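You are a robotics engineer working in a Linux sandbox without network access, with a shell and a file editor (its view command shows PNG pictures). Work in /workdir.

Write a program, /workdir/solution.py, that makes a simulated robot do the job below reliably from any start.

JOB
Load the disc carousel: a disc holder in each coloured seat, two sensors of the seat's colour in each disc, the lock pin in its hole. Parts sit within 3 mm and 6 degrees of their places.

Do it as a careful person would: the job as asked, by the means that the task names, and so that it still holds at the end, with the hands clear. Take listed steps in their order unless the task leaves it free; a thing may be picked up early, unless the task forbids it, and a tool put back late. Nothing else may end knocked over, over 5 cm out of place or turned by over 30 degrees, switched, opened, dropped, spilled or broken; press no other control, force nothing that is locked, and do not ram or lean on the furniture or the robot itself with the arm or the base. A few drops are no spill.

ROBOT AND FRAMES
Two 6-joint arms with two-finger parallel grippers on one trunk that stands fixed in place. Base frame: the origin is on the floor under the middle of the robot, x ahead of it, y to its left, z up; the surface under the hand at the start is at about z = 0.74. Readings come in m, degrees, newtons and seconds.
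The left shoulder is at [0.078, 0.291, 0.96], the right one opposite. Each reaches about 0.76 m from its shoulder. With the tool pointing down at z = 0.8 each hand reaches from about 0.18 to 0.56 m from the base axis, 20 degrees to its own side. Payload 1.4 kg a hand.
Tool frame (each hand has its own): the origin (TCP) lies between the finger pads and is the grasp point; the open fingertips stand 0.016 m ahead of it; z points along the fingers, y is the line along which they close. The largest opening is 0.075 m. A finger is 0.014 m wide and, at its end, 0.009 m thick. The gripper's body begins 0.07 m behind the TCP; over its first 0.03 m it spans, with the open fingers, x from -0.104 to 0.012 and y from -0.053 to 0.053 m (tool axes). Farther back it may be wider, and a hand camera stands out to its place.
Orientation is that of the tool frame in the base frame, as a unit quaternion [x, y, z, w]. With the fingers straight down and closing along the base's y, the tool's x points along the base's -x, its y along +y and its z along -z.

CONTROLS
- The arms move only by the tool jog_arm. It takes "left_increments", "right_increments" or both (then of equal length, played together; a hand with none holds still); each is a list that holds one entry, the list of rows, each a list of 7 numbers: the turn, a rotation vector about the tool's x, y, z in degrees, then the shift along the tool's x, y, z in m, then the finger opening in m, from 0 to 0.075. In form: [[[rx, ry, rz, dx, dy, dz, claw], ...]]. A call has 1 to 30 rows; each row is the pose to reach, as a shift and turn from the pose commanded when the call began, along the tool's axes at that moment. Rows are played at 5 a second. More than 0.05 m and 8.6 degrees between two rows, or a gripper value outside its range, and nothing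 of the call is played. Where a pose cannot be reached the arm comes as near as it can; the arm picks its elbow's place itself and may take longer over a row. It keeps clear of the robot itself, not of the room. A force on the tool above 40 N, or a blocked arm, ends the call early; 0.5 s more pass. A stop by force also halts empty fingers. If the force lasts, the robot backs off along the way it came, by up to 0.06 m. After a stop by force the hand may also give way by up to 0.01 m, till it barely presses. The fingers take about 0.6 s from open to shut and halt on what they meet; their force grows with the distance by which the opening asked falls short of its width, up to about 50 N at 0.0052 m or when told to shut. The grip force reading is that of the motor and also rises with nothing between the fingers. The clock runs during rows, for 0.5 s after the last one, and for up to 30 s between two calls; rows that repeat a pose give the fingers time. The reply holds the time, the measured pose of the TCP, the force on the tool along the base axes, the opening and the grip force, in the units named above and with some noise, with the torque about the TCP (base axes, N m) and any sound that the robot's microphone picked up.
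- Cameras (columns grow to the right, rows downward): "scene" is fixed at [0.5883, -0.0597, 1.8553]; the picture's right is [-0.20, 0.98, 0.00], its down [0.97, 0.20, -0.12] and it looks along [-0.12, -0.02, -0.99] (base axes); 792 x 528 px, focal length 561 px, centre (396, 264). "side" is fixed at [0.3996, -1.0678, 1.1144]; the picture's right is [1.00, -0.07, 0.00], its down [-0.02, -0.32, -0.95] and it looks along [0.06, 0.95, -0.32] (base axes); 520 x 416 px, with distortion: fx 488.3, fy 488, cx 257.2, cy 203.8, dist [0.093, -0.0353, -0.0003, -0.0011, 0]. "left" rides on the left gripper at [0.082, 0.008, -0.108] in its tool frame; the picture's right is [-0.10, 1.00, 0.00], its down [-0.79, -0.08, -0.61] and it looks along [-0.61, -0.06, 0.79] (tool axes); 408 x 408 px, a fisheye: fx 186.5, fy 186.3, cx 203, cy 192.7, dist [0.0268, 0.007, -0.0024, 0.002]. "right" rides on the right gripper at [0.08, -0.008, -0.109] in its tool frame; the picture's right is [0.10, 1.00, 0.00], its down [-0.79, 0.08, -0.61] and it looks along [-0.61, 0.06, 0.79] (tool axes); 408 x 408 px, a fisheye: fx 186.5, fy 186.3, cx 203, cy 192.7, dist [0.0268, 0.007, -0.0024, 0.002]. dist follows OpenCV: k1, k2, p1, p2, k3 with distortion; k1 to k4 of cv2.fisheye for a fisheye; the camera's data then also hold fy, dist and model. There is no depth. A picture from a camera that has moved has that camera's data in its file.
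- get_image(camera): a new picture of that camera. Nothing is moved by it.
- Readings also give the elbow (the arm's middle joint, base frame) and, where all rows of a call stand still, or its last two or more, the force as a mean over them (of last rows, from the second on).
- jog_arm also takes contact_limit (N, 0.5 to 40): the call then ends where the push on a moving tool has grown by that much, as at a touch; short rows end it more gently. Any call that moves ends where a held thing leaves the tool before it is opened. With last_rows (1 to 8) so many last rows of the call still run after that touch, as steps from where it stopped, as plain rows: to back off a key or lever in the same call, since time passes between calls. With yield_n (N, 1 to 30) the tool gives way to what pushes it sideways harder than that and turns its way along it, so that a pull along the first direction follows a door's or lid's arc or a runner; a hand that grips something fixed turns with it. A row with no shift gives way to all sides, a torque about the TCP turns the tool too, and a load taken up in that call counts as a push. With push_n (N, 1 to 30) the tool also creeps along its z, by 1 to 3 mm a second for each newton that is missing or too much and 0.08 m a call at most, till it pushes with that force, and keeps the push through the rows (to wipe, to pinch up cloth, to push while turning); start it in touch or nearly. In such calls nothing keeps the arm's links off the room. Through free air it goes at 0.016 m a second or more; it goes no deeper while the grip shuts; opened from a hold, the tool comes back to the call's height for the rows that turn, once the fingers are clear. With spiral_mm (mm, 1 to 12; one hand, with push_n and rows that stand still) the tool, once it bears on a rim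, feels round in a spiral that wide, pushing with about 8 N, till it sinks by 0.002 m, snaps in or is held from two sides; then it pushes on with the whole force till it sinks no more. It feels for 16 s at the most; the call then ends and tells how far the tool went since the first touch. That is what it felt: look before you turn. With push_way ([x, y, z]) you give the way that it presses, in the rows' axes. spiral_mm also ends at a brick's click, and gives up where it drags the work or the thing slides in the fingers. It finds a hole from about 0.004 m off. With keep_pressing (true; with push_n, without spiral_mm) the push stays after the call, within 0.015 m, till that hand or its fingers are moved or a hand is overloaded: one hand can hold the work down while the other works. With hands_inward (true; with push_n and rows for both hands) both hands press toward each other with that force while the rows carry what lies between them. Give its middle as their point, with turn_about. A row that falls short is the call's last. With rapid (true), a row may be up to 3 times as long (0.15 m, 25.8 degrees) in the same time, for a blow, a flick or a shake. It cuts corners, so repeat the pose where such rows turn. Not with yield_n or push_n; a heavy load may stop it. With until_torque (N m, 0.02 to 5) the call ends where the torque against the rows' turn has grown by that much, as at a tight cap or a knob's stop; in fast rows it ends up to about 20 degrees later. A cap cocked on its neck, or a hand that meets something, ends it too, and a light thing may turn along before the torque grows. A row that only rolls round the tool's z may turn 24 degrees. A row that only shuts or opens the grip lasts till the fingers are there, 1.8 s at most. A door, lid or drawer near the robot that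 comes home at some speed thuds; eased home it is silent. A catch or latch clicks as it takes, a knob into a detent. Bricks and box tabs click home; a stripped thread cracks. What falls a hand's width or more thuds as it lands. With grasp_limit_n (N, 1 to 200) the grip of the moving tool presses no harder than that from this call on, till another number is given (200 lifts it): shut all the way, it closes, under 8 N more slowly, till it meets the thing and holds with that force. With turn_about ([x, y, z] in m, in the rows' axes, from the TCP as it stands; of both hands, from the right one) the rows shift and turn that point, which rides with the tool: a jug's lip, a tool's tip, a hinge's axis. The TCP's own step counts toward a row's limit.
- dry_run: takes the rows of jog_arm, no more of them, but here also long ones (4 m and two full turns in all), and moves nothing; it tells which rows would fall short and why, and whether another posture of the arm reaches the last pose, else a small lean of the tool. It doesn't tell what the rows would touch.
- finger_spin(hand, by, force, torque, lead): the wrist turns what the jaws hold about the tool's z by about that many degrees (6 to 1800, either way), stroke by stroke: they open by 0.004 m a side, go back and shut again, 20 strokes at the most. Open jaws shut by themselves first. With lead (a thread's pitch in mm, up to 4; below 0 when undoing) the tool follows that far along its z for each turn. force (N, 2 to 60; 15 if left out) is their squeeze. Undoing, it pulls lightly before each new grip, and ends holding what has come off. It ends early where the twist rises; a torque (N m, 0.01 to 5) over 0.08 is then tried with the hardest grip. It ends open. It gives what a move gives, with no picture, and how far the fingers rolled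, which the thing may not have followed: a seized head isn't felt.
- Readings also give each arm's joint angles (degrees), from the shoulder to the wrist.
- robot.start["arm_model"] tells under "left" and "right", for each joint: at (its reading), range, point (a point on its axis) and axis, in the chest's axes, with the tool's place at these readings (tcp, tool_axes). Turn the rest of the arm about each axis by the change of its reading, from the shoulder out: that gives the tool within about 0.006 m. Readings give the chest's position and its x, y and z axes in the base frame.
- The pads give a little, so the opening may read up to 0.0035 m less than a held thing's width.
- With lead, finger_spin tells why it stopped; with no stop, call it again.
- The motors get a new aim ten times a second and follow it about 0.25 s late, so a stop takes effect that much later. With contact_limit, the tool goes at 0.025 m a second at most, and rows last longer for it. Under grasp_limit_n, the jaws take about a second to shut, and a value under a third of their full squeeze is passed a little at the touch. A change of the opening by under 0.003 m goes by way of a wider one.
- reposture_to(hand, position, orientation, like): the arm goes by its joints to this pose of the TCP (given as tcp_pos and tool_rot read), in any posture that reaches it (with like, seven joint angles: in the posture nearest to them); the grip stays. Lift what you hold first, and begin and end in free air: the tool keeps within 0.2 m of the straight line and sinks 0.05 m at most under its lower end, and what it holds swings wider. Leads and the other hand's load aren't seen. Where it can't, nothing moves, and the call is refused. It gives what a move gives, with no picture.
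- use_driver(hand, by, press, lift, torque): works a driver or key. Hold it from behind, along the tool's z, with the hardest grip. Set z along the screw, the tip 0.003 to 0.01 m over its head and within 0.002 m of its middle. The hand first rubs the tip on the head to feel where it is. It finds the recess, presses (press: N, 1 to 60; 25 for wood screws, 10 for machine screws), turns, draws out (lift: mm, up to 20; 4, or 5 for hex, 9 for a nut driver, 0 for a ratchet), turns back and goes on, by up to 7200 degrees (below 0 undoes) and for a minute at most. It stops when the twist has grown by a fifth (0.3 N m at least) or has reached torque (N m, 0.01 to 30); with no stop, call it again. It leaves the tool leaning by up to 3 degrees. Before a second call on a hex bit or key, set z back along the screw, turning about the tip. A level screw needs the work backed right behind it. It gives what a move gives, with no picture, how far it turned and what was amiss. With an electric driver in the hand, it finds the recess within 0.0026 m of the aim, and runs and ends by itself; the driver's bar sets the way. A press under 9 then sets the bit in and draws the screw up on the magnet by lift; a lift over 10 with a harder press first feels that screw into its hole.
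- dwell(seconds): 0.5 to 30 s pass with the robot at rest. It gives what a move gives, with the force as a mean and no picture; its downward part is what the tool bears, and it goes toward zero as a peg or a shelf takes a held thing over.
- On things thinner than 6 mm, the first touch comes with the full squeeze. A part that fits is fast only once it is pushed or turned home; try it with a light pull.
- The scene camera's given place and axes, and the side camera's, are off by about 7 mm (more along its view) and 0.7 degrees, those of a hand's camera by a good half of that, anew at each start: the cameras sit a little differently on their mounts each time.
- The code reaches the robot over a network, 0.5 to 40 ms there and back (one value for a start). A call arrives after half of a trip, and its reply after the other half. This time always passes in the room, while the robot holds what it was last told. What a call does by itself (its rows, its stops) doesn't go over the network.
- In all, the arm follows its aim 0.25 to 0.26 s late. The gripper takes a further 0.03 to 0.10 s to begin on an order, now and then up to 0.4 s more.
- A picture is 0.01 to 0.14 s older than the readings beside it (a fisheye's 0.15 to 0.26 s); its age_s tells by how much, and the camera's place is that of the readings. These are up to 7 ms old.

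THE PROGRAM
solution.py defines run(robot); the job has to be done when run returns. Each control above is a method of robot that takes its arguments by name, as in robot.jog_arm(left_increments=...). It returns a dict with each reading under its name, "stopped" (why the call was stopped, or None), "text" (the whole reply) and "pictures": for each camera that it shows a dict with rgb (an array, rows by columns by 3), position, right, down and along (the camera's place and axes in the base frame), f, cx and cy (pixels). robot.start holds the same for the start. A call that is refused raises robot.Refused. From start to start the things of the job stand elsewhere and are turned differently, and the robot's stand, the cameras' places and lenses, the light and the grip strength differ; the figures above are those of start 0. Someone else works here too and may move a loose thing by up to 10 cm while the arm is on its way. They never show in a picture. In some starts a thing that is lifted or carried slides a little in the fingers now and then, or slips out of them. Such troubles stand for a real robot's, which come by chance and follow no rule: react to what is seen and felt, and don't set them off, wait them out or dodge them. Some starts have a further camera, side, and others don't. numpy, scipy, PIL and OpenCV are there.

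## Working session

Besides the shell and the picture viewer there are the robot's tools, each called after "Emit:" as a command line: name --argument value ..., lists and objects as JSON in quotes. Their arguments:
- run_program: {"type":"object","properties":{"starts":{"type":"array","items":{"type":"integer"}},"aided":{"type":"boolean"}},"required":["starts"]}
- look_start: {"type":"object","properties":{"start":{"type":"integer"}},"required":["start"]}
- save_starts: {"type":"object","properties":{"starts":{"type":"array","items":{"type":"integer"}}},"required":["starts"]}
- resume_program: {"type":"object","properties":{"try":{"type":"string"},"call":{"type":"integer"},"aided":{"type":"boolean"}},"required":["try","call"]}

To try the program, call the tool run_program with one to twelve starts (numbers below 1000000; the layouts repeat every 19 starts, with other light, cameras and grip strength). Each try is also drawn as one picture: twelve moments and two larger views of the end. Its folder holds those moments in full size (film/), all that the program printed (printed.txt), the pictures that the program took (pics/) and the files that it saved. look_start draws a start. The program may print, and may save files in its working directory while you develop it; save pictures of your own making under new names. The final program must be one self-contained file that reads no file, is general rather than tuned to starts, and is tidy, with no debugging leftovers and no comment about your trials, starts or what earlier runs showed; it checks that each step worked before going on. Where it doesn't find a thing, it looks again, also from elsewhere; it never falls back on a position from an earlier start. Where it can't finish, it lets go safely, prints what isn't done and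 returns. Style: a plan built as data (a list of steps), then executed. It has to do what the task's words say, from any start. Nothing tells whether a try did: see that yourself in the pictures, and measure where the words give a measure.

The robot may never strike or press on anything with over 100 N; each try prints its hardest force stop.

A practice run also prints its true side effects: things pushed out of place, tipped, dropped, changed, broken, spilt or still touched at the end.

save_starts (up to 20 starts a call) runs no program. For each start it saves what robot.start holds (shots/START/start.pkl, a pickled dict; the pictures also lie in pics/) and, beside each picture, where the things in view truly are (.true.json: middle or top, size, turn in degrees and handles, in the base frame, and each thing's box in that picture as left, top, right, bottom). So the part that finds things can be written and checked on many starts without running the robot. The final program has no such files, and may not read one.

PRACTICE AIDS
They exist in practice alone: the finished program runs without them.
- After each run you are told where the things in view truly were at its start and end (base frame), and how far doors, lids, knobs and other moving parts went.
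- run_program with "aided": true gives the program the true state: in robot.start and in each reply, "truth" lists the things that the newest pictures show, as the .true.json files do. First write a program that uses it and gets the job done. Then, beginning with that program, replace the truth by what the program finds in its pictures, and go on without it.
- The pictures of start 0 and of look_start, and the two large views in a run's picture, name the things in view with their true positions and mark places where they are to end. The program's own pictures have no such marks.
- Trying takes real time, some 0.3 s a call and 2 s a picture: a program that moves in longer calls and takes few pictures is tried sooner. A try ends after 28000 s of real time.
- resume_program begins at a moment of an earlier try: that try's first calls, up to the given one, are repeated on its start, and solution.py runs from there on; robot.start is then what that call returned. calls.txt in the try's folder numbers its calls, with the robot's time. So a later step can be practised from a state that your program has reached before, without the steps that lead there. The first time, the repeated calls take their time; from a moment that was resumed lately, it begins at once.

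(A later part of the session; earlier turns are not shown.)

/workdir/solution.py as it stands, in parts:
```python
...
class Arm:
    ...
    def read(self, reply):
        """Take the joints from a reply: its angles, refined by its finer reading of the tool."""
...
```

Emit:
run_program --starts '[152,153,154,155,156,157,168,158,159,160,161,162]'

```text
start 152: the program ran to its end; ended at 1051 s after 767 calls; force stops 0; side effects: none; picture: runs/051_start152/film.png
truly, at the start (base frame, m): disc holder middle [0.4, 0.18, 0.75], turned 104.0 degrees; green-top sensor middle [0.673, -0.194, 0.758], turned -121.0 degrees; green-top sensor middle [0.59, -0.457, 0.758], turned 131.0 degrees; disc holder middle [0.365, 0.068, 0.75], turned -58.0 degrees; blue-top sensor middle [0.652, -0.051, 0.758], turned 102.0 degrees; blue-top sensor middle [0.325, -0.481, 0.758], turned 67.0 degrees; disc holder middle [0.447, 0.285, 0.75], turned -76.0 degrees; purple-top sensor middle [0.431, -0.261, 0.758], turned -131.0 degrees; purple-top sensor middle [0.437, -0.589, 0.758], turned -29.0 degrees; disc holder middle [0.635, 0.056, 0.75], turned 93.0 degrees; red-top sensor middle [0.354, -0.26, 0.758], turned -22.0 degrees; red-top sensor middle [0.335, -0.546, 0.758], turned 58.0 degrees; disc holder middle [0.482, 0.073, 0.75], turned 17.0 degrees; yellow-top sensor middle [0.486, -0.598, 0.758], turned -72.0 degrees; yellow-top sensor middle [0.324, -0.363, 0.758], turned 8.0 degrees; lock pin middle [0.672, -0.33, 0.763], turned -100.0 degrees
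truly, at the end (base frame, m): disc holder middle [0.571, -0.12, 0.796], turned 91.0 degrees; green-top sensor middle [0.394, -0.181, 0.815], turned 127.0 degrees; green-top sensor middle [0.415, -0.166, 0.815], turned 125.0 degrees; disc holder middle [0.508, -0.034, 0.796], turned 161.0 degrees; blue-top sensor middle [0.514, -0.22, 0.815], turned 17.0 degrees; blue-top sensor middle [0.505, -0.195, 0.815], turned 19.0 degrees; disc holder middle [0.407, -0.067, 0.796], turned -125.0 degrees; purple-top sensor middle [0.586, -0.121, 0.815], turned 91.0 degrees; purple-top sensor middle [0.56, -0.12, 0.815], turned -89.0 degrees; disc holder middle [0.508, -0.206, 0.796], turned 18.0 degrees; red-top sensor middle [0.514, -0.02, 0.815], turned -19.0 degrees; red-top sensor middle [0.505, -0.045, 0.815], turned -19.0 degrees; disc holder middle [0.406, -0.173, 0.796], turned -54.0 degrees; yellow-top sensor middle [0.396, -0.058, 0.815], turned 54.0 degrees; yellow-top sensor middle [0.416, -0.073, 0.815], turned 55.0 degrees; lock pin middle [0.364, -0.12, 0.785], turned -101.0 degrees
The carousel is loaded and locked.

start 153: the program ran to its end; ended at 1030 s after 734 calls; force stops 0; side effects: none; picture: runs/051_start153/film.png
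truly, at the start (base frame, m): disc holder middle [0.222, 0.139, 0.75], turned -22.0 degrees; green-top sensor middle [0.215, 0.043, 0.758], turned 64.0 degrees; green-top sensor middle [0.533, -0.242, 0.758], turned 37.0 degrees; disc holder middle [0.284, 0.264, 0.75], turned 155.0 degrees; blue-top sensor middle [0.404, 0.133, 0.758], turned -76.0 degrees; blue-top sensor middle [0.237, -0.423, 0.758], turned 51.0 degrees; disc holder middle [0.34, 0.15, 0.75], turned 19.0 degrees; purple-top sensor middle [0.236, -0.225, 0.758], turned -161.0 degrees; purple-top sensor middle [0.343, -0.486, 0.758], turned -40.0 degrees; disc holder middle [0.418, 0.393, 0.75], turned 80.0 degrees; red-top sensor middle [0.225, -0.133, 0.758], turned 42.0 degrees; red-top sensor middle [0.484, -0.176, 0.758], turned -108.0 degrees; disc holder middle [0.546, 0.12, 0.75], turned 114.0 degrees; yellow-top sensor middle [0.322, -0.159, 0.758], turned -88.0 degrees; yellow-top sensor middle [0.29, -0.152, 0.758], turned 108.0 degrees; lock pin middle [0.525, -0.14, 0.763], turned -158.0 degrees
truly, at the end (base frame, m): disc holder middle [0.306, 0.033, 0.796], turned -126.0 degrees; green-top sensor middle [0.295, -0.082, 0.815], turned -52.0 degrees; green-top sensor middle [0.316, -0.066, 0.815], turned 127.0 degrees; disc holder middle [0.47, -0.02, 0.796], turned 91.0 degrees; blue-top sensor middle [0.412, -0.12, 0.815], turned 19.0 degrees; blue-top sensor middle [0.404, -0.095, 0.815], turned 17.0 degrees; disc holder middle [0.407, -0.106, 0.796], turned 17.0 degrees; purple-top sensor middle [0.485, -0.02, 0.815], turned 91.0 degrees; purple-top sensor middle [0.459, -0.021, 0.815], turned 91.0 degrees; disc holder middle [0.407, 0.066, 0.796], turned 162.0 degrees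; red-top sensor middle [0.412, 0.08, 0.815], turned 162.0 degrees; red-top sensor middle [0.404, 0.056, 0.815], turned 161.0 degrees; disc holder middle [0.307, -0.073, 0.796], turned -53.0 degrees; yellow-top sensor middle [0.315, 0.026, 0.815], turned 55.0 degrees; yellow-top sensor middle [0.295, 0.042, 0.815], turned -125.0 degrees; lock pin middle [0.264, -0.02, 0.785], turned -89.0 degrees
The carousel is loaded and locked.

start 154: the program ran to its end; ended at 985 s after 710 calls; force stops 0; side effects: none; picture: runs/051_start154/film.png
truly, at the start (base frame, m): disc holder middle [0.608, 0.066, 0.75], turned -32.0 degrees; green-top sensor middle [0.302, -0.5, 0.758], turned -155.0 degrees; green-top sensor middle [0.278, -0.297, 0.758], turned 38.0 degrees; disc holder middle [0.435, 0.401, 0.75], turned -157.0 degrees; blue-top sensor middle [0.594, -0.292, 0.758], turned -134.0 degrees; blue-top sensor middle [0.467, -0.499, 0.758], turned -170.0 degrees; disc holder middle [0.354, 0.228, 0.75], turned 6.0 degrees; purple-top sensor middle [0.484, -0.314, 0.758], turned 120.0 degrees; purple-top sensor middle [0.503, -0.379, 0.758], turned -176.0 degrees; disc holder middle [0.605, 0.205, 0.75], turned 164.0 degrees; red-top sensor middle [0.522, -0.177, 0.758], turned 143.0 degrees; red-top sensor middle [0.289, -0.445, 0.758], turned 108.0 degrees; disc holder middle [0.473, 0.179, 0.75], turned 102.0 degrees; yellow-top sensor middle [0.619, -0.084, 0.758], turned 163.0 degrees; yellow-top sensor middle [0.273, -0.18, 0.758], turned -57.0 degrees; lock pin middle [0.297, -0.133, 0.763], turned 135.0 degrees
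truly, at the end (base frame, m): disc holder middle [0.457, -0.106, 0.796], turned 17.0 degrees; green-top sensor middle [0.365, -0.067, 0.815], turned -54.0 degrees; green-top sensor middle [0.345, -0.081, 0.815], turned 126.0 degrees; disc holder middle [0.457, 0.066, 0.796], turned 162.0 degrees; blue-top sensor middle [0.461, -0.12, 0.815], turned -163.0 degrees; blue-top sensor middle [0.455, -0.095, 0.815], turned -164.0 degrees; disc holder middle [0.52, -0.021, 0.796], turned 91.0 degrees; purple-top sensor middle [0.535, -0.021, 0.815], turned 91.0 degrees; purple-top sensor middle [0.509, -0.021, 0.815], turned -88.0 degrees; disc holder middle [0.356, -0.073, 0.796], turned -54.0 degrees; red-top sensor middle [0.462, 0.081, 0.815], turned 163.0 degrees; red-top sensor middle [0.454, 0.055, 0.815], turned -18.0 degrees; disc holder middle [0.357, 0.034, 0.796], turned -126.0 degrees; yellow-top sensor middle [0.345, 0.042, 0.815], turned 56.0 degrees; yellow-top sensor middle [0.366, 0.027, 0.815], turned 54.0 degrees; lock pin middle [0.314, -0.02, 0.785], turned 150.0 degrees
the part stands otherwise than planned
The carousel is loaded and locked.

start 155: the program ran to its end; ended at 1105 s after 773 calls; force stops 0; side effects: none; picture: runs/051_start155/film.png
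truly, at the start (base frame, m): disc holder middle [0.228, 0.121, 0.75], turned -164.0 degrees; green-top sensor middle [0.473, -0.239, 0.758], turned 171.0 degrees; green-top sensor middle [0.23, -0.255, 0.758], turned -41.0 degrees; disc holder middle [0.437, 0.27, 0.75], turned 17.0 degrees; blue-top sensor middle [0.322, -0.216, 0.758], turned -37.0 degrees; blue-top sensor middle [0.524, -0.373, 0.758], turned 26.0 degrees; disc holder middle [0.409, 0.12, 0.75], turned -84.0 degrees; purple-top sensor middle [0.467, -0.352, 0.758], turned 29.0 degrees; purple-top sensor middle [0.248, -0.185, 0.758], turned 104.0 degrees; disc holder middle [0.348, 0.315, 0.75], turned -100.0 degrees; red-top sensor middle [0.481, -0.442, 0.758], turned 51.0 degrees; red-top sensor middle [0.222, -0.321, 0.758], turned 54.0 degrees; disc holder middle [0.496, 0.071, 0.75], turned -13.0 degrees; yellow-top sensor middle [0.303, -0.542, 0.758], turned -147.0 degrees; yellow-top sensor middle [0.229, -0.394, 0.758], turned -56.0 degrees; lock pin middle [0.424, -0.54, 0.763], turned -150.0 degrees
truly, at the end (base frame, m): disc holder middle [0.471, -0.07, 0.796], turned 90.0 degrees; green-top sensor middle [0.315, -0.115, 0.815], turned -54.0 degrees; green-top sensor middle [0.294, -0.131, 0.815], turned -55.0 degrees; disc holder middle [0.408, 0.016, 0.796], turned 163.0 degrees; blue-top sensor middle [0.412, -0.169, 0.815], turned 19.0 degrees; blue-top sensor middle [0.404, -0.145, 0.815], turned 17.0 degrees; disc holder middle [0.306, -0.017, 0.796], turned -126.0 degrees; purple-top sensor middle [0.485, -0.07, 0.815], turned 90.0 degrees; purple-top sensor middle [0.46, -0.069, 0.815], turned -90.0 degrees; disc holder middle [0.408, -0.155, 0.796], turned 18.0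 degrees; red-top sensor middle [0.404, 0.005, 0.815], turned -16.0 degrees; red-top sensor middle [0.412, 0.031, 0.815], turned -16.0 degrees; disc holder middle [0.306, -0.123, 0.796], turned -54.0 degrees; yellow-top sensor middle [0.315, -0.024, 0.815], turned -125.0 degrees; yellow-top sensor middle [0.294, -0.008, 0.815], turned 54.0 degrees; lock pin middle [0.264, -0.07, 0.785], turned -121.0 degrees
the part isn't where it was
the disc holder isn't in its seat
The carousel is loaded and locked.

start 156: the program ran to its end; ended at 1085 s after 747 calls; force stops 0; side effects: none; picture: runs/051_start156/film.png
truly, at the start (base frame, m): disc holder middle [0.535, -0.109, 0.75], turned 72.0 degrees; green-top sensor middle [0.257, -0.601, 0.758], turned -77.0 degrees; green-top sensor middle [0.46, -0.454, 0.758], turned -81.0 degrees; disc holder middle [0.49, 0.143, 0.75], turned 91.0 degrees; blue-top sensor middle [0.253, -0.283, 0.758], turned -77.0 degrees; blue-top sensor middle [0.444, -0.51, 0.758], turned 53.0 degrees; disc holder middle [0.255, 0.26, 0.75], turned -27.0 degrees; purple-top sensor middle [0.442, -0.596, 0.758], turned 71.0 degrees; purple-top sensor middle [0.476, -0.301, 0.758], turned -152.0 degrees; disc holder middle [0.4, 0.093, 0.75], turned -66.0 degrees; red-top sensor middle [0.537, -0.373, 0.758], turned 53.0 degrees; red-top sensor middle [0.512, -0.477, 0.758], turned -64.0 degrees; disc holder middle [0.53, 0.039, 0.75], turned -127.0 degrees; yellow-top sensor middle [0.209, -0.457, 0.758], turned -125.0 degrees; yellow-top sensor middle [0.216, -0.158, 0.758], turned -79.0 degrees; lock pin middle [0.536, -0.27, 0.763], turned -166.0 degrees
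truly, at the end (base frame, m): disc holder middle [0.407, -0.256, 0.796], turned 18.0 degrees; green-top sensor middle [0.316, -0.216, 0.815], turned 126.0 degrees; green-top sensor middle [0.294, -0.233, 0.815], turned 126.0 degrees; disc holder middle [0.407, -0.084, 0.796], turned 162.0 degrees; blue-top sensor middle [0.413, -0.27, 0.815], turned -161.0 degrees; blue-top sensor middle [0.404, -0.245, 0.815], turned -162.0 degrees; disc holder middle [0.307, -0.116, 0.796], turned -127.0 degrees; purple-top sensor middle [0.459, -0.17, 0.815], turned -89.0 degrees; purple-top sensor middle [0.485, -0.17, 0.815], turned -89.0 degrees; disc holder middle [0.469, -0.17, 0.796], turned 91.0 degrees; red-top sensor middle [0.404, -0.094, 0.815], turned -17.0 degrees; red-top sensor middle [0.412, -0.07, 0.815], turned -18.0 degrees; disc holder middle [0.306, -0.223, 0.796], turned -54.0 degrees; yellow-top sensor middle [0.316, -0.123, 0.815], turned 54.0 degrees; yellow-top sensor middle [0.295, -0.107, 0.815], turned 53.0 degrees; lock pin middle [0.264, -0.17, 0.785], turned -151.0 degrees
the right arm was stopped: stopped in row 11 (right hand): the held thing left the tool; the commanded pose is now the measured one
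the right arm was stopped: stopped in row 10 (right hand): the held thing left the tool; the commanded pose is now the measured one
The carousel is loaded and locked.

start 157: the program ran to its end; ended at 1184 s after 834 calls; force stops 0; side effects: none; picture: runs/051_start157/film.png
truly, at the start (base frame, m): disc holder middle [0.585, 0.099, 0.75], turned -106.0 degrees; green-top sensor middle [0.333, -0.241, 0.758], turned -55.0 degrees; green-top sensor middle [0.497, -0.494, 0.758], turned -42.0 degrees; disc holder middle [0.569, 0.192, 0.75], turned -56.0 degrees; blue-top sensor middle [0.324, -0.592, 0.758], turned 56.0 degrees; blue-top sensor middle [0.269, -0.354, 0.758], turned -83.0 degrees; disc holder middle [0.263, -0.113, 0.75], turned 112.0 degrees; purple-top sensor middle [0.607, -0.456, 0.758], turned -131.0 degrees; purple-top sensor middle [0.438, -0.589, 0.758], turned 95.0 degrees; disc holder middle [0.443, 0.271, 0.75], turned -83.0 degrees; red-top sensor middle [0.309, -0.006, 0.758], turned -147.0 degrees; red-top sensor middle [0.56, -0.531, 0.758], turned -139.0 degrees; disc holder middle [0.394, 0.037, 0.75], turned 86.0 degrees; yellow-top sensor middle [0.617, -0.103, 0.758], turned 9.0 degrees; yellow-top sensor middle [0.586, -0.273, 0.758], turned -71.0 degrees; lock pin middle [0.576, -0.328, 0.763], turned -22.0 degrees
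truly, at the end (base frame, m): disc holder middle [0.357, -0.068, 0.796], turned -126.0 degrees; green-top sensor middle [0.345, -0.181, 0.815], turned 127.0 degrees; green-top sensor middle [0.366, -0.167, 0.815], turned 127.0 degrees; disc holder middle [0.458, -0.034, 0.796], turned 162.0 degrees; blue-top sensor middle [0.455, -0.194, 0.815], turned -162.0 degrees; blue-top sensor middle [0.463, -0.219, 0.815], turned -161.0 degrees; disc holder middle [0.458, -0.205, 0.796], turned 18.0 degrees; purple-top sensor middle [0.535, -0.12, 0.815], turned -89.0 degrees; purple-top sensor middle [0.509, -0.12, 0.815], turned 92.0 degrees; disc holder middle [0.52, -0.12, 0.796], turned 91.0 degrees; red-top sensor middle [0.456, -0.044, 0.815], turned 162.0 degrees; red-top sensor middle [0.464, -0.019, 0.815], turned -18.0 degrees; disc holder middle [0.357, -0.173, 0.796], turned -53.0 degrees; yellow-top sensor middle [0.345, -0.058, 0.815], turned 54.0 degrees; yellow-top sensor middle [0.367, -0.074, 0.815], turned -126.0 degrees; lock pin middle [0.314, -0.12, 0.785], turned 85.0 degrees
the right arm was stopped: stopped in row 10 (right hand): the held thing left the tool; the commanded pose is now the measured one
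The carousel is loaded and locked.

start 168: the program ran to its end; ended at 1168 s after 795 calls; force stops 0; side effects: none; picture: runs/051_start168/film.png
truly, at the start (base frame, m): disc holder middle [0.277, 0.177, 0.75], turned -124.0 degrees; green-top sensor middle [0.198, -0.27, 0.758], turned -135.0 degrees; green-top sensor middle [0.395, -0.432, 0.758], turned -178.0 degrees; disc holder middle [0.392, 0.162, 0.75], turned 51.0 degrees; blue-top sensor middle [0.588, -0.354, 0.758], turned -150.0 degrees; blue-top sensor middle [0.372, -0.269, 0.758], turned 150.0 degrees; disc holder middle [0.208, 0.011, 0.75], turned 42.0 degrees; purple-top sensor middle [0.441, -0.5, 0.758], turned -145.0 degrees; purple-top sensor middle [0.508, -0.555, 0.758], turned -104.0 degrees; disc holder middle [0.44, 0.056, 0.75], turned 1.0 degrees; red-top sensor middle [0.188, -0.511, 0.758], turned 97.0 degrees; red-top sensor middle [0.284, -0.341, 0.758], turned 37.0 degrees; disc holder middle [0.288, 0.312, 0.75], turned -3.0 degrees; yellow-top sensor middle [0.171, -0.384, 0.758], turned 64.0 degrees; yellow-top sensor middle [0.434, -0.292, 0.758], turned 13.0 degrees; lock pin middle [0.276, -0.604, 0.763], turned 55.0 degrees
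truly, at the end (base frame, m): disc holder middle [0.42, -0.12, 0.796], turned 90.0 degrees; green-top sensor middle [0.245, -0.182, 0.815], turned -55.0 degrees; green-top sensor middle [0.266, -0.166, 0.815], turned 126.0 degrees; disc holder middle [0.357, -0.035, 0.796], turned 162.0 degrees; blue-top sensor middle [0.354, -0.195, 0.815], turned 16.0 degrees; blue-top sensor middle [0.362, -0.219, 0.815], turned -163.0 degrees; disc holder middle [0.357, -0.206, 0.796], turned 17.0 degrees; purple-top sensor middle [0.409, -0.121, 0.815], turned -90.0 degrees; purple-top sensor middle [0.435, -0.12, 0.815], turned -89.0 degrees; disc holder middle [0.256, -0.173, 0.796], turned -54.0 degrees; red-top sensor middle [0.354, -0.045, 0.815], turned 162.0 degrees; red-top sensor middle [0.362, -0.022, 0.815], turned 162.0 degrees; disc holder middle [0.256, -0.067, 0.796], turned -126.0 degrees; yellow-top sensor middle [0.245, -0.059, 0.815], turned 54.0 degrees; yellow-top sensor middle [0.265, -0.073, 0.815], turned 55.0 degrees; lock pin middle [0.214, -0.12, 0.785], turned 115.0 degrees
the part isn't where it was
the right arm was stopped: out of reach
The carousel is loaded and locked.

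start 158: the program ran to its end; ended at 954 s after 689 calls; force stops 0; side effects: none; picture: runs/051_start158/film.png
truly, at the start (base frame, m): disc holder middle [0.276, 0.209, 0.75], turned -144.0 degrees; green-top sensor middle [0.542, -0.364, 0.758], turned -123.0 degrees; green-top sensor middle [0.288, -0.533, 0.758], turned -33.0 degrees; disc holder middle [0.408, 0.16, 0.75], turned -14.0 degrees; blue-top sensor middle [0.551, -0.31, 0.758], turned -84.0 degrees; blue-top sensor middle [0.289, -0.189, 0.758], turned 93.0 degrees; disc holder middle [0.358, 0.388, 0.75], turned -72.0 degrees; purple-top sensor middle [0.233, -0.46, 0.758], turned -144.0 degrees; purple-top sensor middle [0.499, -0.434, 0.758], turned 172.0 degrees; disc holder middle [0.5, 0.238, 0.75], turned -51.0 degrees; red-top sensor middle [0.22, -0.376, 0.758], turned 105.0 degrees; red-top sensor middle [0.227, -0.249, 0.758], turned 104.0 degrees; disc holder middle [0.511, 0.065, 0.75], turned 109.0 degrees; yellow-top sensor middle [0.225, -0.319, 0.758], turned -145.0 degrees; yellow-top sensor middle [0.485, -0.242, 0.758], turned 167.0 degrees; lock pin middle [0.537, -0.2, 0.763], turned 107.0 degrees
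truly, at the end (base frame, m): disc holder middle [0.471, -0.069, 0.796], turned 90.0 degrees; green-top sensor middle [0.295, -0.131, 0.815], turned -54.0 degrees; green-top sensor middle [0.315, -0.117, 0.815], turned 125.0 degrees; disc holder middle [0.306, -0.017, 0.796], turned -126.0 degrees; blue-top sensor middle [0.404, -0.145, 0.815], turned -162.0 degrees; blue-top sensor middle [0.412, -0.17, 0.815], turned 19.0 degrees; disc holder middle [0.407, 0.016, 0.796], turned 162.0 degrees; purple-top sensor middle [0.486, -0.068, 0.815], turned -90.0 degrees; purple-top sensor middle [0.46, -0.069, 0.815], turned -90.0 degrees; disc holder middle [0.306, -0.123, 0.796], turned -54.0 degrees; red-top sensor middle [0.412, 0.03, 0.815], turned 163.0 degrees; red-top sensor middle [0.404, 0.006, 0.815], turned 163.0 degrees; disc holder middle [0.407, -0.156, 0.796], turned 18.0 degrees; yellow-top sensor middle [0.316, -0.023, 0.815], turned -125.0 degrees; yellow-top sensor middle [0.294, -0.008, 0.815], turned 52.0 degrees; lock pin middle [0.264, -0.07, 0.785], turned -28.0 degrees
the part isn't where it was
The carousel is loaded and locked.

start 159: the program ran to its end; ended at 1137 s after 806 calls; force stops 0; side effects: none; picture: runs/051_start159/film.png
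truly, at the start (base frame, m): disc holder middle [0.34, 0.032, 0.75], turned -28.0 degrees; green-top sensor middle [0.222, -0.279, 0.758], turned 30.0 degrees; green-top sensor middle [0.472, -0.509, 0.758], turned -61.0 degrees; disc holder middle [0.555, 0.162, 0.75], turned -115.0 degrees; blue-top sensor middle [0.498, -0.268, 0.758], turned 57.0 degrees; blue-top sensor middle [0.227, -0.355, 0.758], turned 126.0 degrees; disc holder middle [0.541, -0.132, 0.75], turned -54.0 degrees; purple-top sensor middle [0.227, -0.519, 0.758], turned 28.0 degrees; purple-top sensor middle [0.304, -0.657, 0.758], turned -3.0 degrees; disc holder middle [0.237, 0.113, 0.75], turned 160.0 degrees; red-top sensor middle [0.523, -0.591, 0.758], turned -104.0 degrees; red-top sensor middle [0.327, -0.319, 0.758], turned -163.0 degrees; disc holder middle [0.45, -0.016, 0.75], turned -114.0 degrees; yellow-top sensor middle [0.274, -0.277, 0.758], turned 154.0 degrees; yellow-top sensor middle [0.326, -0.398, 0.758], turned -165.0 degrees; lock pin middle [0.564, -0.375, 0.763], turned -50.0 degrees
truly, at the end (base frame, m): disc holder middle [0.407, -0.084, 0.796], turned 161.0 degrees; green-top sensor middle [0.295, -0.232, 0.815], turned 126.0 degrees; green-top sensor middle [0.316, -0.216, 0.815], turned 126.0 degrees; disc holder middle [0.306, -0.117, 0.796], turned -126.0 degrees; blue-top sensor middle [0.412, -0.27, 0.815], turned 19.0 degrees; blue-top sensor middle [0.404, -0.246, 0.815], turned -163.0 degrees; disc holder middle [0.407, -0.256, 0.796], turned 18.0 degrees; purple-top sensor middle [0.484, -0.169, 0.815], turned 91.0 degrees; purple-top sensor middle [0.458, -0.169, 0.815], turned -89.0 degrees; disc holder middle [0.47, -0.169, 0.796],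 turned 91.0 degrees; red-top sensor middle [0.405, -0.094, 0.815], turned -19.0 degrees; red-top sensor middle [0.412, -0.069, 0.815], turned -19.0 degrees; disc holder middle [0.306, -0.223, 0.796], turned -54.0 degrees; yellow-top sensor middle [0.294, -0.107, 0.815], turned 54.0 degrees; yellow-top sensor middle [0.315, -0.123, 0.815], turned -126.0 degrees; lock pin middle [0.264, -0.17, 0.785], turned 41.0 degrees
the right arm can't reach
the part isn't where it was
the part isn't where it was
The carousel is loaded and locked.

start 160: the program ran to its end; ended at 1108 s after 788 calls; force stops 0; side effects: none; picture: runs/051_start160/film.png
truly, at the start (base frame, m): disc holder middle [0.247, 0.044, 0.75], turned 167.0 degrees; green-top sensor middle [0.223, -0.305, 0.758], turned 80.0 degrees; green-top sensor middle [0.266, -0.222, 0.758], turned -15.0 degrees; disc holder middle [0.239, 0.202, 0.75], turned -82.0 degrees; blue-top sensor middle [0.525, -0.287, 0.758], turned -88.0 degrees; blue-top sensor middle [0.539, -0.399, 0.758], turned 160.0 degrees; disc holder middle [0.349, 0.119, 0.75], turned -58.0 degrees; purple-top sensor middle [0.428, -0.223, 0.758], turned -11.0 degrees; purple-top sensor middle [0.49, -0.198, 0.758], turned -16.0 degrees; disc holder middle [0.502, 0.2, 0.75], turned -119.0 degrees; red-top sensor middle [0.199, -0.108, 0.758], turned -59.0 degrees; red-top sensor middle [0.427, -0.584, 0.758], turned 114.0 degrees; disc holder middle [0.438, 0.352, 0.75], turned 129.0 degrees; yellow-top sensor middle [0.519, -0.005, 0.758], turned 54.0 degrees; yellow-top sensor middle [0.244, -0.414, 0.758], turned 115.0 degrees; lock pin middle [0.221, -0.243, 0.763], turned -179.0 degrees
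truly, at the end (base frame, m): disc holder middle [0.407, -0.155, 0.796], turned 18.0 degrees; green-top sensor middle [0.295, -0.132, 0.815], turned 126.0 degrees; green-top sensor middle [0.316, -0.116, 0.815], turned 127.0 degrees; disc holder middle [0.306, -0.123, 0.796], turned -54.0 degrees; blue-top sensor middle [0.404, -0.144, 0.815], turned -162.0 degrees; blue-top sensor middle [0.411, -0.169, 0.815], turned -163.0 degrees; disc holder middle [0.469, -0.07, 0.796], turned 89.0 degrees; purple-top sensor middle [0.484, -0.07, 0.815], turned -91.0 degrees; purple-top sensor middle [0.459, -0.069, 0.815], turned 89.0 degrees; disc holder middle [0.307, -0.016, 0.796], turned -126.0 degrees; red-top sensor middle [0.404, 0.005, 0.815], turned -18.0 degrees; red-top sensor middle [0.412, 0.03, 0.815], turned 161.0 degrees; disc holder middle [0.407, 0.016, 0.796], turned 161.0 degrees; yellow-top sensor middle [0.296, -0.007, 0.815], turned -126.0 degrees; yellow-top sensor middle [0.317, -0.023, 0.815], turned 54.0 degrees; lock pin middle [0.264, -0.07, 0.785], turned -29.0 degrees
the part isn't where it was
The carousel is loaded and locked.

start 161: the program ran to its end; ended at 1096 s after 775 calls; force stops 0; side effects: none; picture: runs/051_start161/film.png
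truly, at the start (base frame, m): disc holder middle [0.339, 0.335, 0.75], turned 68.0 degrees; green-top sensor middle [0.391, -0.142, 0.758], turned -159.0 degrees; green-top sensor middle [0.594, -0.467, 0.758], turned 99.0 degrees; disc holder middle [0.49, 0.147, 0.75], turned -38.0 degrees; blue-top sensor middle [0.452, -0.522, 0.758], turned -179.0 degrees; blue-top sensor middle [0.648, -0.415, 0.758], turned -110.0 degrees; disc holder middle [0.584, 0.226, 0.75], turned 75.0 degrees; purple-top sensor middle [0.636, -0.28, 0.758], turned -145.0 degrees; purple-top sensor middle [0.323, -0.19, 0.758], turned 170.0 degrees; disc holder middle [0.476, 0.324, 0.75], turned -126.0 degrees; red-top sensor middle [0.695, -0.263, 0.758], turned 72.0 degrees; red-top sensor middle [0.331, -0.077, 0.758], turned -31.0 degrees; disc holder middle [0.609, 0.133, 0.75], turned 178.0 degrees; yellow-top sensor middle [0.59, -0.14, 0.758], turned -91.0 degrees; yellow-top sensor middle [0.32, -0.337, 0.758], turned 39.0 degrees; lock pin middle [0.327, -0.453, 0.763], turned -70.0 degrees
truly, at the end (base frame, m): disc holder middle [0.406, 0.034, 0.796], turned -126.0 degrees; green-top sensor middle [0.396, -0.082, 0.815], turned -55.0 degrees; green-top sensor middle [0.417, -0.066, 0.815], turned 127.0 degrees; disc holder middle [0.408, -0.073, 0.796], turned -53.0 degrees; blue-top sensor middle [0.503, -0.095, 0.815], turned -163.0 degrees; blue-top sensor middle [0.513, -0.12, 0.815], turned 17.0 degrees; disc holder middle [0.57, -0.021, 0.796], turned 90.0 degrees; purple-top sensor middle [0.585, -0.021, 0.815], turned -89.0 degrees; purple-top sensor middle [0.559, -0.021, 0.815], turned 90.0 degrees; disc holder middle [0.508, 0.066, 0.796], turned 162.0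 degrees; red-top sensor middle [0.513, 0.081, 0.815], turned 163.0 degrees; red-top sensor middle [0.505, 0.056, 0.815], turned -18.0 degrees; disc holder middle [0.507, -0.106, 0.796], turned 18.0 degrees; yellow-top sensor middle [0.395, 0.043, 0.815], turned -126.0 degrees; yellow-top sensor middle [0.415, 0.027, 0.815], turned 54.0 degrees; lock pin middle [0.364, -0.02, 0.785], turned -3.0 degrees
the left arm was stopped: stopped in row 6 (left hand): the held thing left the tool; the commanded pose is now the measured one
The carousel is loaded and locked.

start 162: the program ran to its end; ended at 1175 s after 828 calls; force stops 0; side effects: none; picture: runs/051_start162/film.png
truly, at the start (base frame, m): disc holder middle [0.352, 0.193, 0.75], turned 72.0 degrees; green-top sensor middle [0.464, -0.377, 0.758], turned 111.0 degrees; green-top sensor middle [0.273, -0.208, 0.758], turned 161.0 degrees; disc holder middle [0.583, 0.167, 0.75], turned -142.0 degrees; blue-top sensor middle [0.524, 0.044, 0.758], turned -71.0 degrees; blue-top sensor middle [0.329, -0.563, 0.758], turned 139.0 degrees; disc holder middle [0.565, -0.112, 0.75], turned 1.0 degrees; purple-top sensor middle [0.229, -0.274, 0.758], turned -150.0 degrees; purple-top sensor middle [0.437, -0.432, 0.758], turned 106.0 degrees; disc holder middle [0.346, 0.305, 0.75], turned -31.0 degrees; red-top sensor middle [0.222, -0.422, 0.758], turned 4.0 degrees; red-top sensor middle [0.561, -0.179, 0.758], turned -159.0 degrees; disc holder middle [0.444, 0.136, 0.75], turned -94.0 degrees; yellow-top sensor middle [0.267, -0.17, 0.758], turned -9.0 degrees; yellow-top sensor middle [0.367, -0.515, 0.758], turned -55.0 degrees; lock pin middle [0.55, -0.279, 0.763], turned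 175.0 degrees
truly, at the end (base frame, m): disc holder middle [0.307, -0.123, 0.796], turned -55.0 degrees; green-top sensor middle [0.317, -0.116, 0.815], turned -55.0 degrees; green-top sensor middle [0.296, -0.132, 0.815], turned 124.0 degrees; disc holder middle [0.407, -0.155, 0.796], turned 19.0 degrees; blue-top sensor middle [0.413, -0.17, 0.815], turned 19.0 degrees; blue-top sensor middle [0.404, -0.145, 0.815], turned -162.0 degrees; disc holder middle [0.469, -0.07, 0.796], turned 89.0 degrees; purple-top sensor middle [0.484, -0.07, 0.815], turned 89.0 degrees; purple-top sensor middle [0.459, -0.07, 0.815], turned -91.0 degrees; disc holder middle [0.306, -0.017, 0.796], turned -126.0 degrees; red-top sensor middle [0.412, 0.031, 0.815], turned 163.0 degrees; red-top sensor middle [0.403, 0.005, 0.815], turned 163.0 degrees; disc holder middle [0.407, 0.016, 0.796], turned 162.0 degrees; yellow-top sensor middle [0.294, -0.008, 0.815], turned 55.0 degrees; yellow-top sensor middle [0.315, -0.023, 0.815], turned 55.0 degrees; lock pin middle [0.264, -0.07, 0.785], turned -155.0 degrees
the part isn't where it was
the part isn't where it was
The carousel is loaded and locked.
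```

```bash
cd /workdir && python3 - <<'P'
s=open('tmp/check050.py').read()
new='''E={
152:([(571,-120,91),(508,-34,161),(407,-67,-125),(508,-206,18),(406,-173,-54)],[(394,-181,127),(415,-166,125),(514,-220,17),(505,-195,19),(586,-121,91),(560,-120,-89),(514,-20,-19),(505,-45,-19),(396,-58,54),(416,-73,55)],(364,-120)),
153:([(306,33,-126),(470,-20,91),(407,-106,17),(407,66,162),(307,-73,-53)],[(295,-82,-52),(316,-66,127),(412,-120,19),(404,-95,17),(485,-20,91),(459,-21,91),(412,80,162),(404,56,161),(315,26,55),(295,42,-125)],(264,-20)),
154:([(457,-106,17),(457,66,162),(520,-21,91),(356,-73,-54),(357,34,-126)],[(365,-67,-54),(345,-81,126),(461,-120,-163),(455,-95,-164),(535,-21,91),(509,-21,-88),(462,81,163),(454,55,-18),(345,42,56),(366,27,54)],(314,-20)),
155:([(471,-70,90),(408,16,163),(306,-17,-126),(408,-155,18),(306,-123,-54)],[(315,-115,-54),(294,-131,-55),(412,-169,19),(404,-145,17),(485,-70,90),(460,-69,-90),(404,5,-16),(412,31,-16),(315,-24,-125),(294,-8,54)],(264,-70)),
156:([(407,-256,18),(407,-84,162),(307,-116,-127),(469,-170,91),(306,-223,-54)],[(316,-216,126),(294,-233,126),(413,-270,-161),(404,-245,-162),(459,-170,-89),(485,-170,-89),(404,-94,-17),(412,-70,-18),(316,-123,54),(295,-107,53)],(264,-170)),
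157:([(357,-68,-126),(458,-34,162),(458,-205,18),(520,-120,91),(357,-173,-53)],[(345,-181,127),(366,-167,127),(455,-194,-162),(463,-219,-161),(535,-120,-89),(509,-120,92),(456,-44,162),(464,-19,-18),(345,-58,54),(367,-74,-126)],(314,-120)),
168:([(420,-120,90),(357,-35,162),(357,-206,17),(256,-173,-54),(256,-67,-126)],[(245,-182,-55),(266,-166,126),(354,-195,16),(362,-219,-163),(409,-121,-90),(435,-120,-89),(354,-45,162),(362,-22,162),(245,-59,54),(265,-73,55)],(214,-120)),
158:([(471,-69,90),(306,-17,-126),(407,16,162),(306,-123,-54),(407,-156,18)],[(295,-131,-54),(315,-117,125),(404,-145,-162),(412,-170,19),(486,-68,-90),(460,-69,-90),(412,30,163),(404,6,163),(316,-23,-125),(294,-8,52)],(264,-70)),
159:([(407,-84,161),(306,-117,-126),(407,-256,18),(470,-169,91),(306,-223,-54)],[(295,-232,126),(316,-216,126),(412,-270,19),(404,-246,-163),(484,-169,91),(458,-169,-89),(405,-94,-19),(412,-69,-19),(294,-107,54),(315,-123,-126)],(264,-170)),
160:([(407,-155,18),(306,-123,-54),(469,-70,89),(307,-16,-126),(407,16,161)],[(295,-132,126),(316,-116,127),(404,-144,-162),(411,-169,-163),(484,-70,-91),(459,-69,89),(404,5,-18),(412,30,161),(296,-7,-126),(317,-23,54)],(264,-70)),
161:([(406,34,-126),(408,-73,-53),(570,-21,90),(508,66,162),(507,-106,18)],[(396,-82,-55),(417,-66,127),(503,-95,-163),(513,-120,17),(585,-21,-89),(559,-21,90),(513,81,163),(505,56,-18),(395,43,-126),(415,27,54)],(364,-20)),
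162:([(307,-123,-55),(407,-155,19),(469,-70,89),(306,-17,-126),(407,16,162)],[(317,-116,-55),(296,-132,124),(413,-170,19),(404,-145,-162),(484,-70,89),(459,-70,-91),(412,31,163),(403,5,163),(294,-8,55),(315,-23,55)],(264,-70)),
}
'''
exec(s[:s.index('E={')]+new+s[s.index('ang='):])
P
md5sum solution.py runs/050_start139/solution.py runs/051_start162/solution.py; python3 dev/unused.py; grep -nE "open\(|pickle|truth|imwrite|np\.(save|load)" solution.py; grep -c "left the tool" runs/05[01]_*/printed.txt | grep -v ":0"
```

```text
152 disc 1.1 mm 1 deg | sensor 1.6 mm 1 deg | pin 0.0 mm
153 disc 1.1 mm 1 deg | sensor 1.2 mm 2 deg | pin 0.0 mm
154 disc 1.1 mm 1 deg | sensor 1.5 mm 2 deg | pin 0.0 mm
155 disc 1.1 mm 1 deg | sensor 1.8 mm 2 deg | pin 0.0 mm
156 disc 1.2 mm 1 deg | sensor 1.7 mm 1 deg | pin 0.0 mm
157 disc 1.0 mm 1 deg | sensor 1.9 mm 2 deg | pin 0.0 mm
168 disc 1.1 mm 1 deg | sensor 1.9 mm 2 deg | pin 0.0 mm
158 disc 1.3 mm 0 deg | sensor 2.2 mm 2 deg | pin 0.0 mm
159 disc 1.1 mm 1 deg | sensor 1.7 mm 1 deg | pin 0.0 mm
160 disc 1.2 mm 1 deg | sensor 1.7 mm 1 deg | pin 0.0 mm
161 disc 1.5 mm 1 deg | sensor 1.4 mm 1 deg | pin 0.0 mm
162 disc 1.2 mm 1 deg | sensor 1.4 mm 2 deg | pin 0.0 mm
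2348d53e59ba694c50ecfdc62a2d665b  solution.py
2348d53e59ba694c50ecfdc62a2d665b  runs/050_start139/solution.py
2348d53e59ba694c50ecfdc62a2d665b  runs/051_start162/solution.py
unused []
long []
runs/050_start145/printed.txt:1
runs/050_start151/printed.txt:1
runs/051_start156/printed.txt:2
runs/051_start157/printed.txt:1
runs/051_start161/printed.txt:1
```

View /workdir/runs/051_start155/film.png

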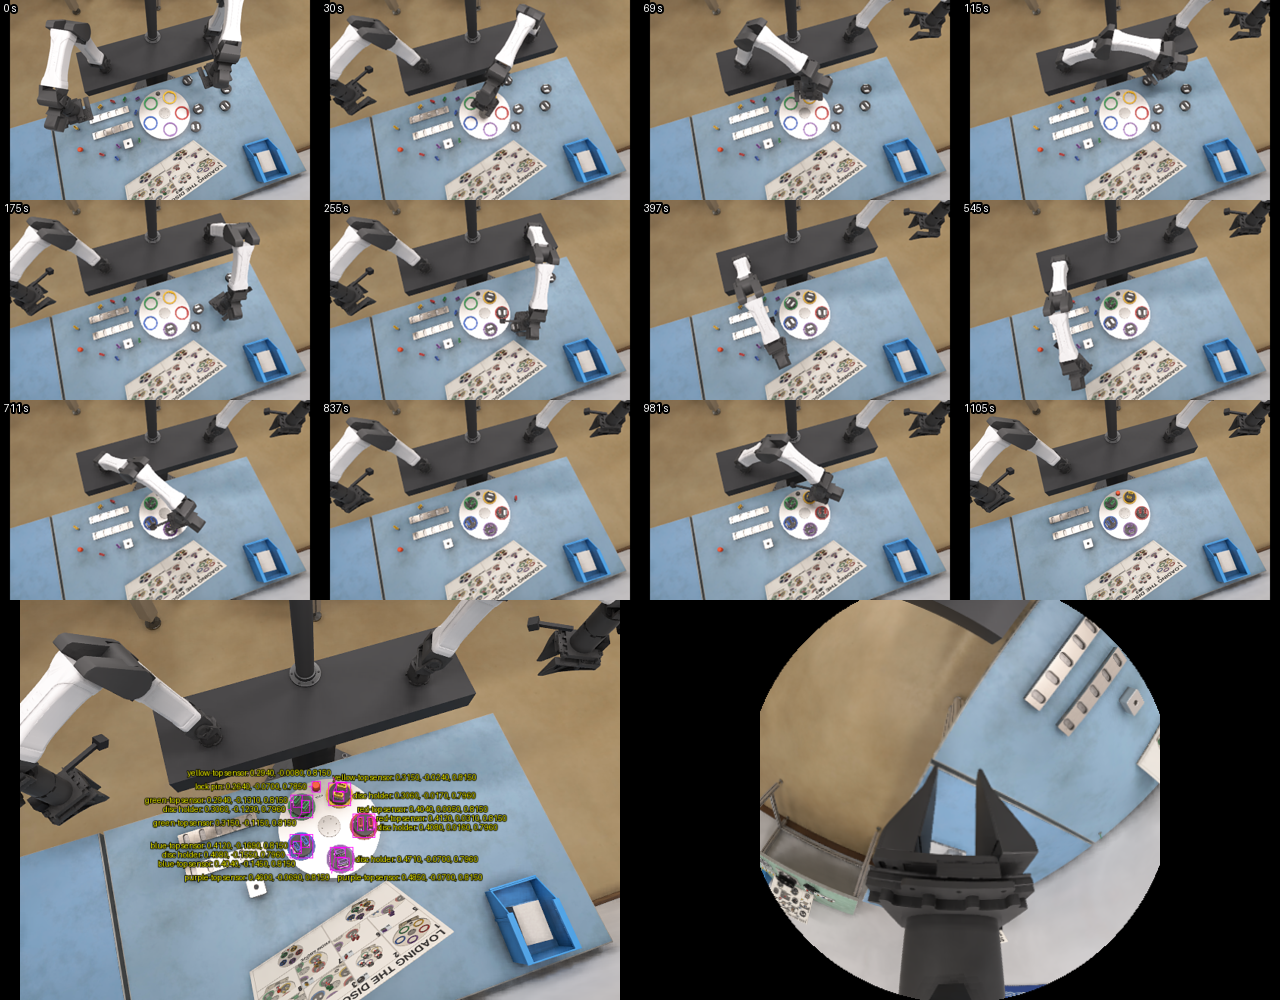

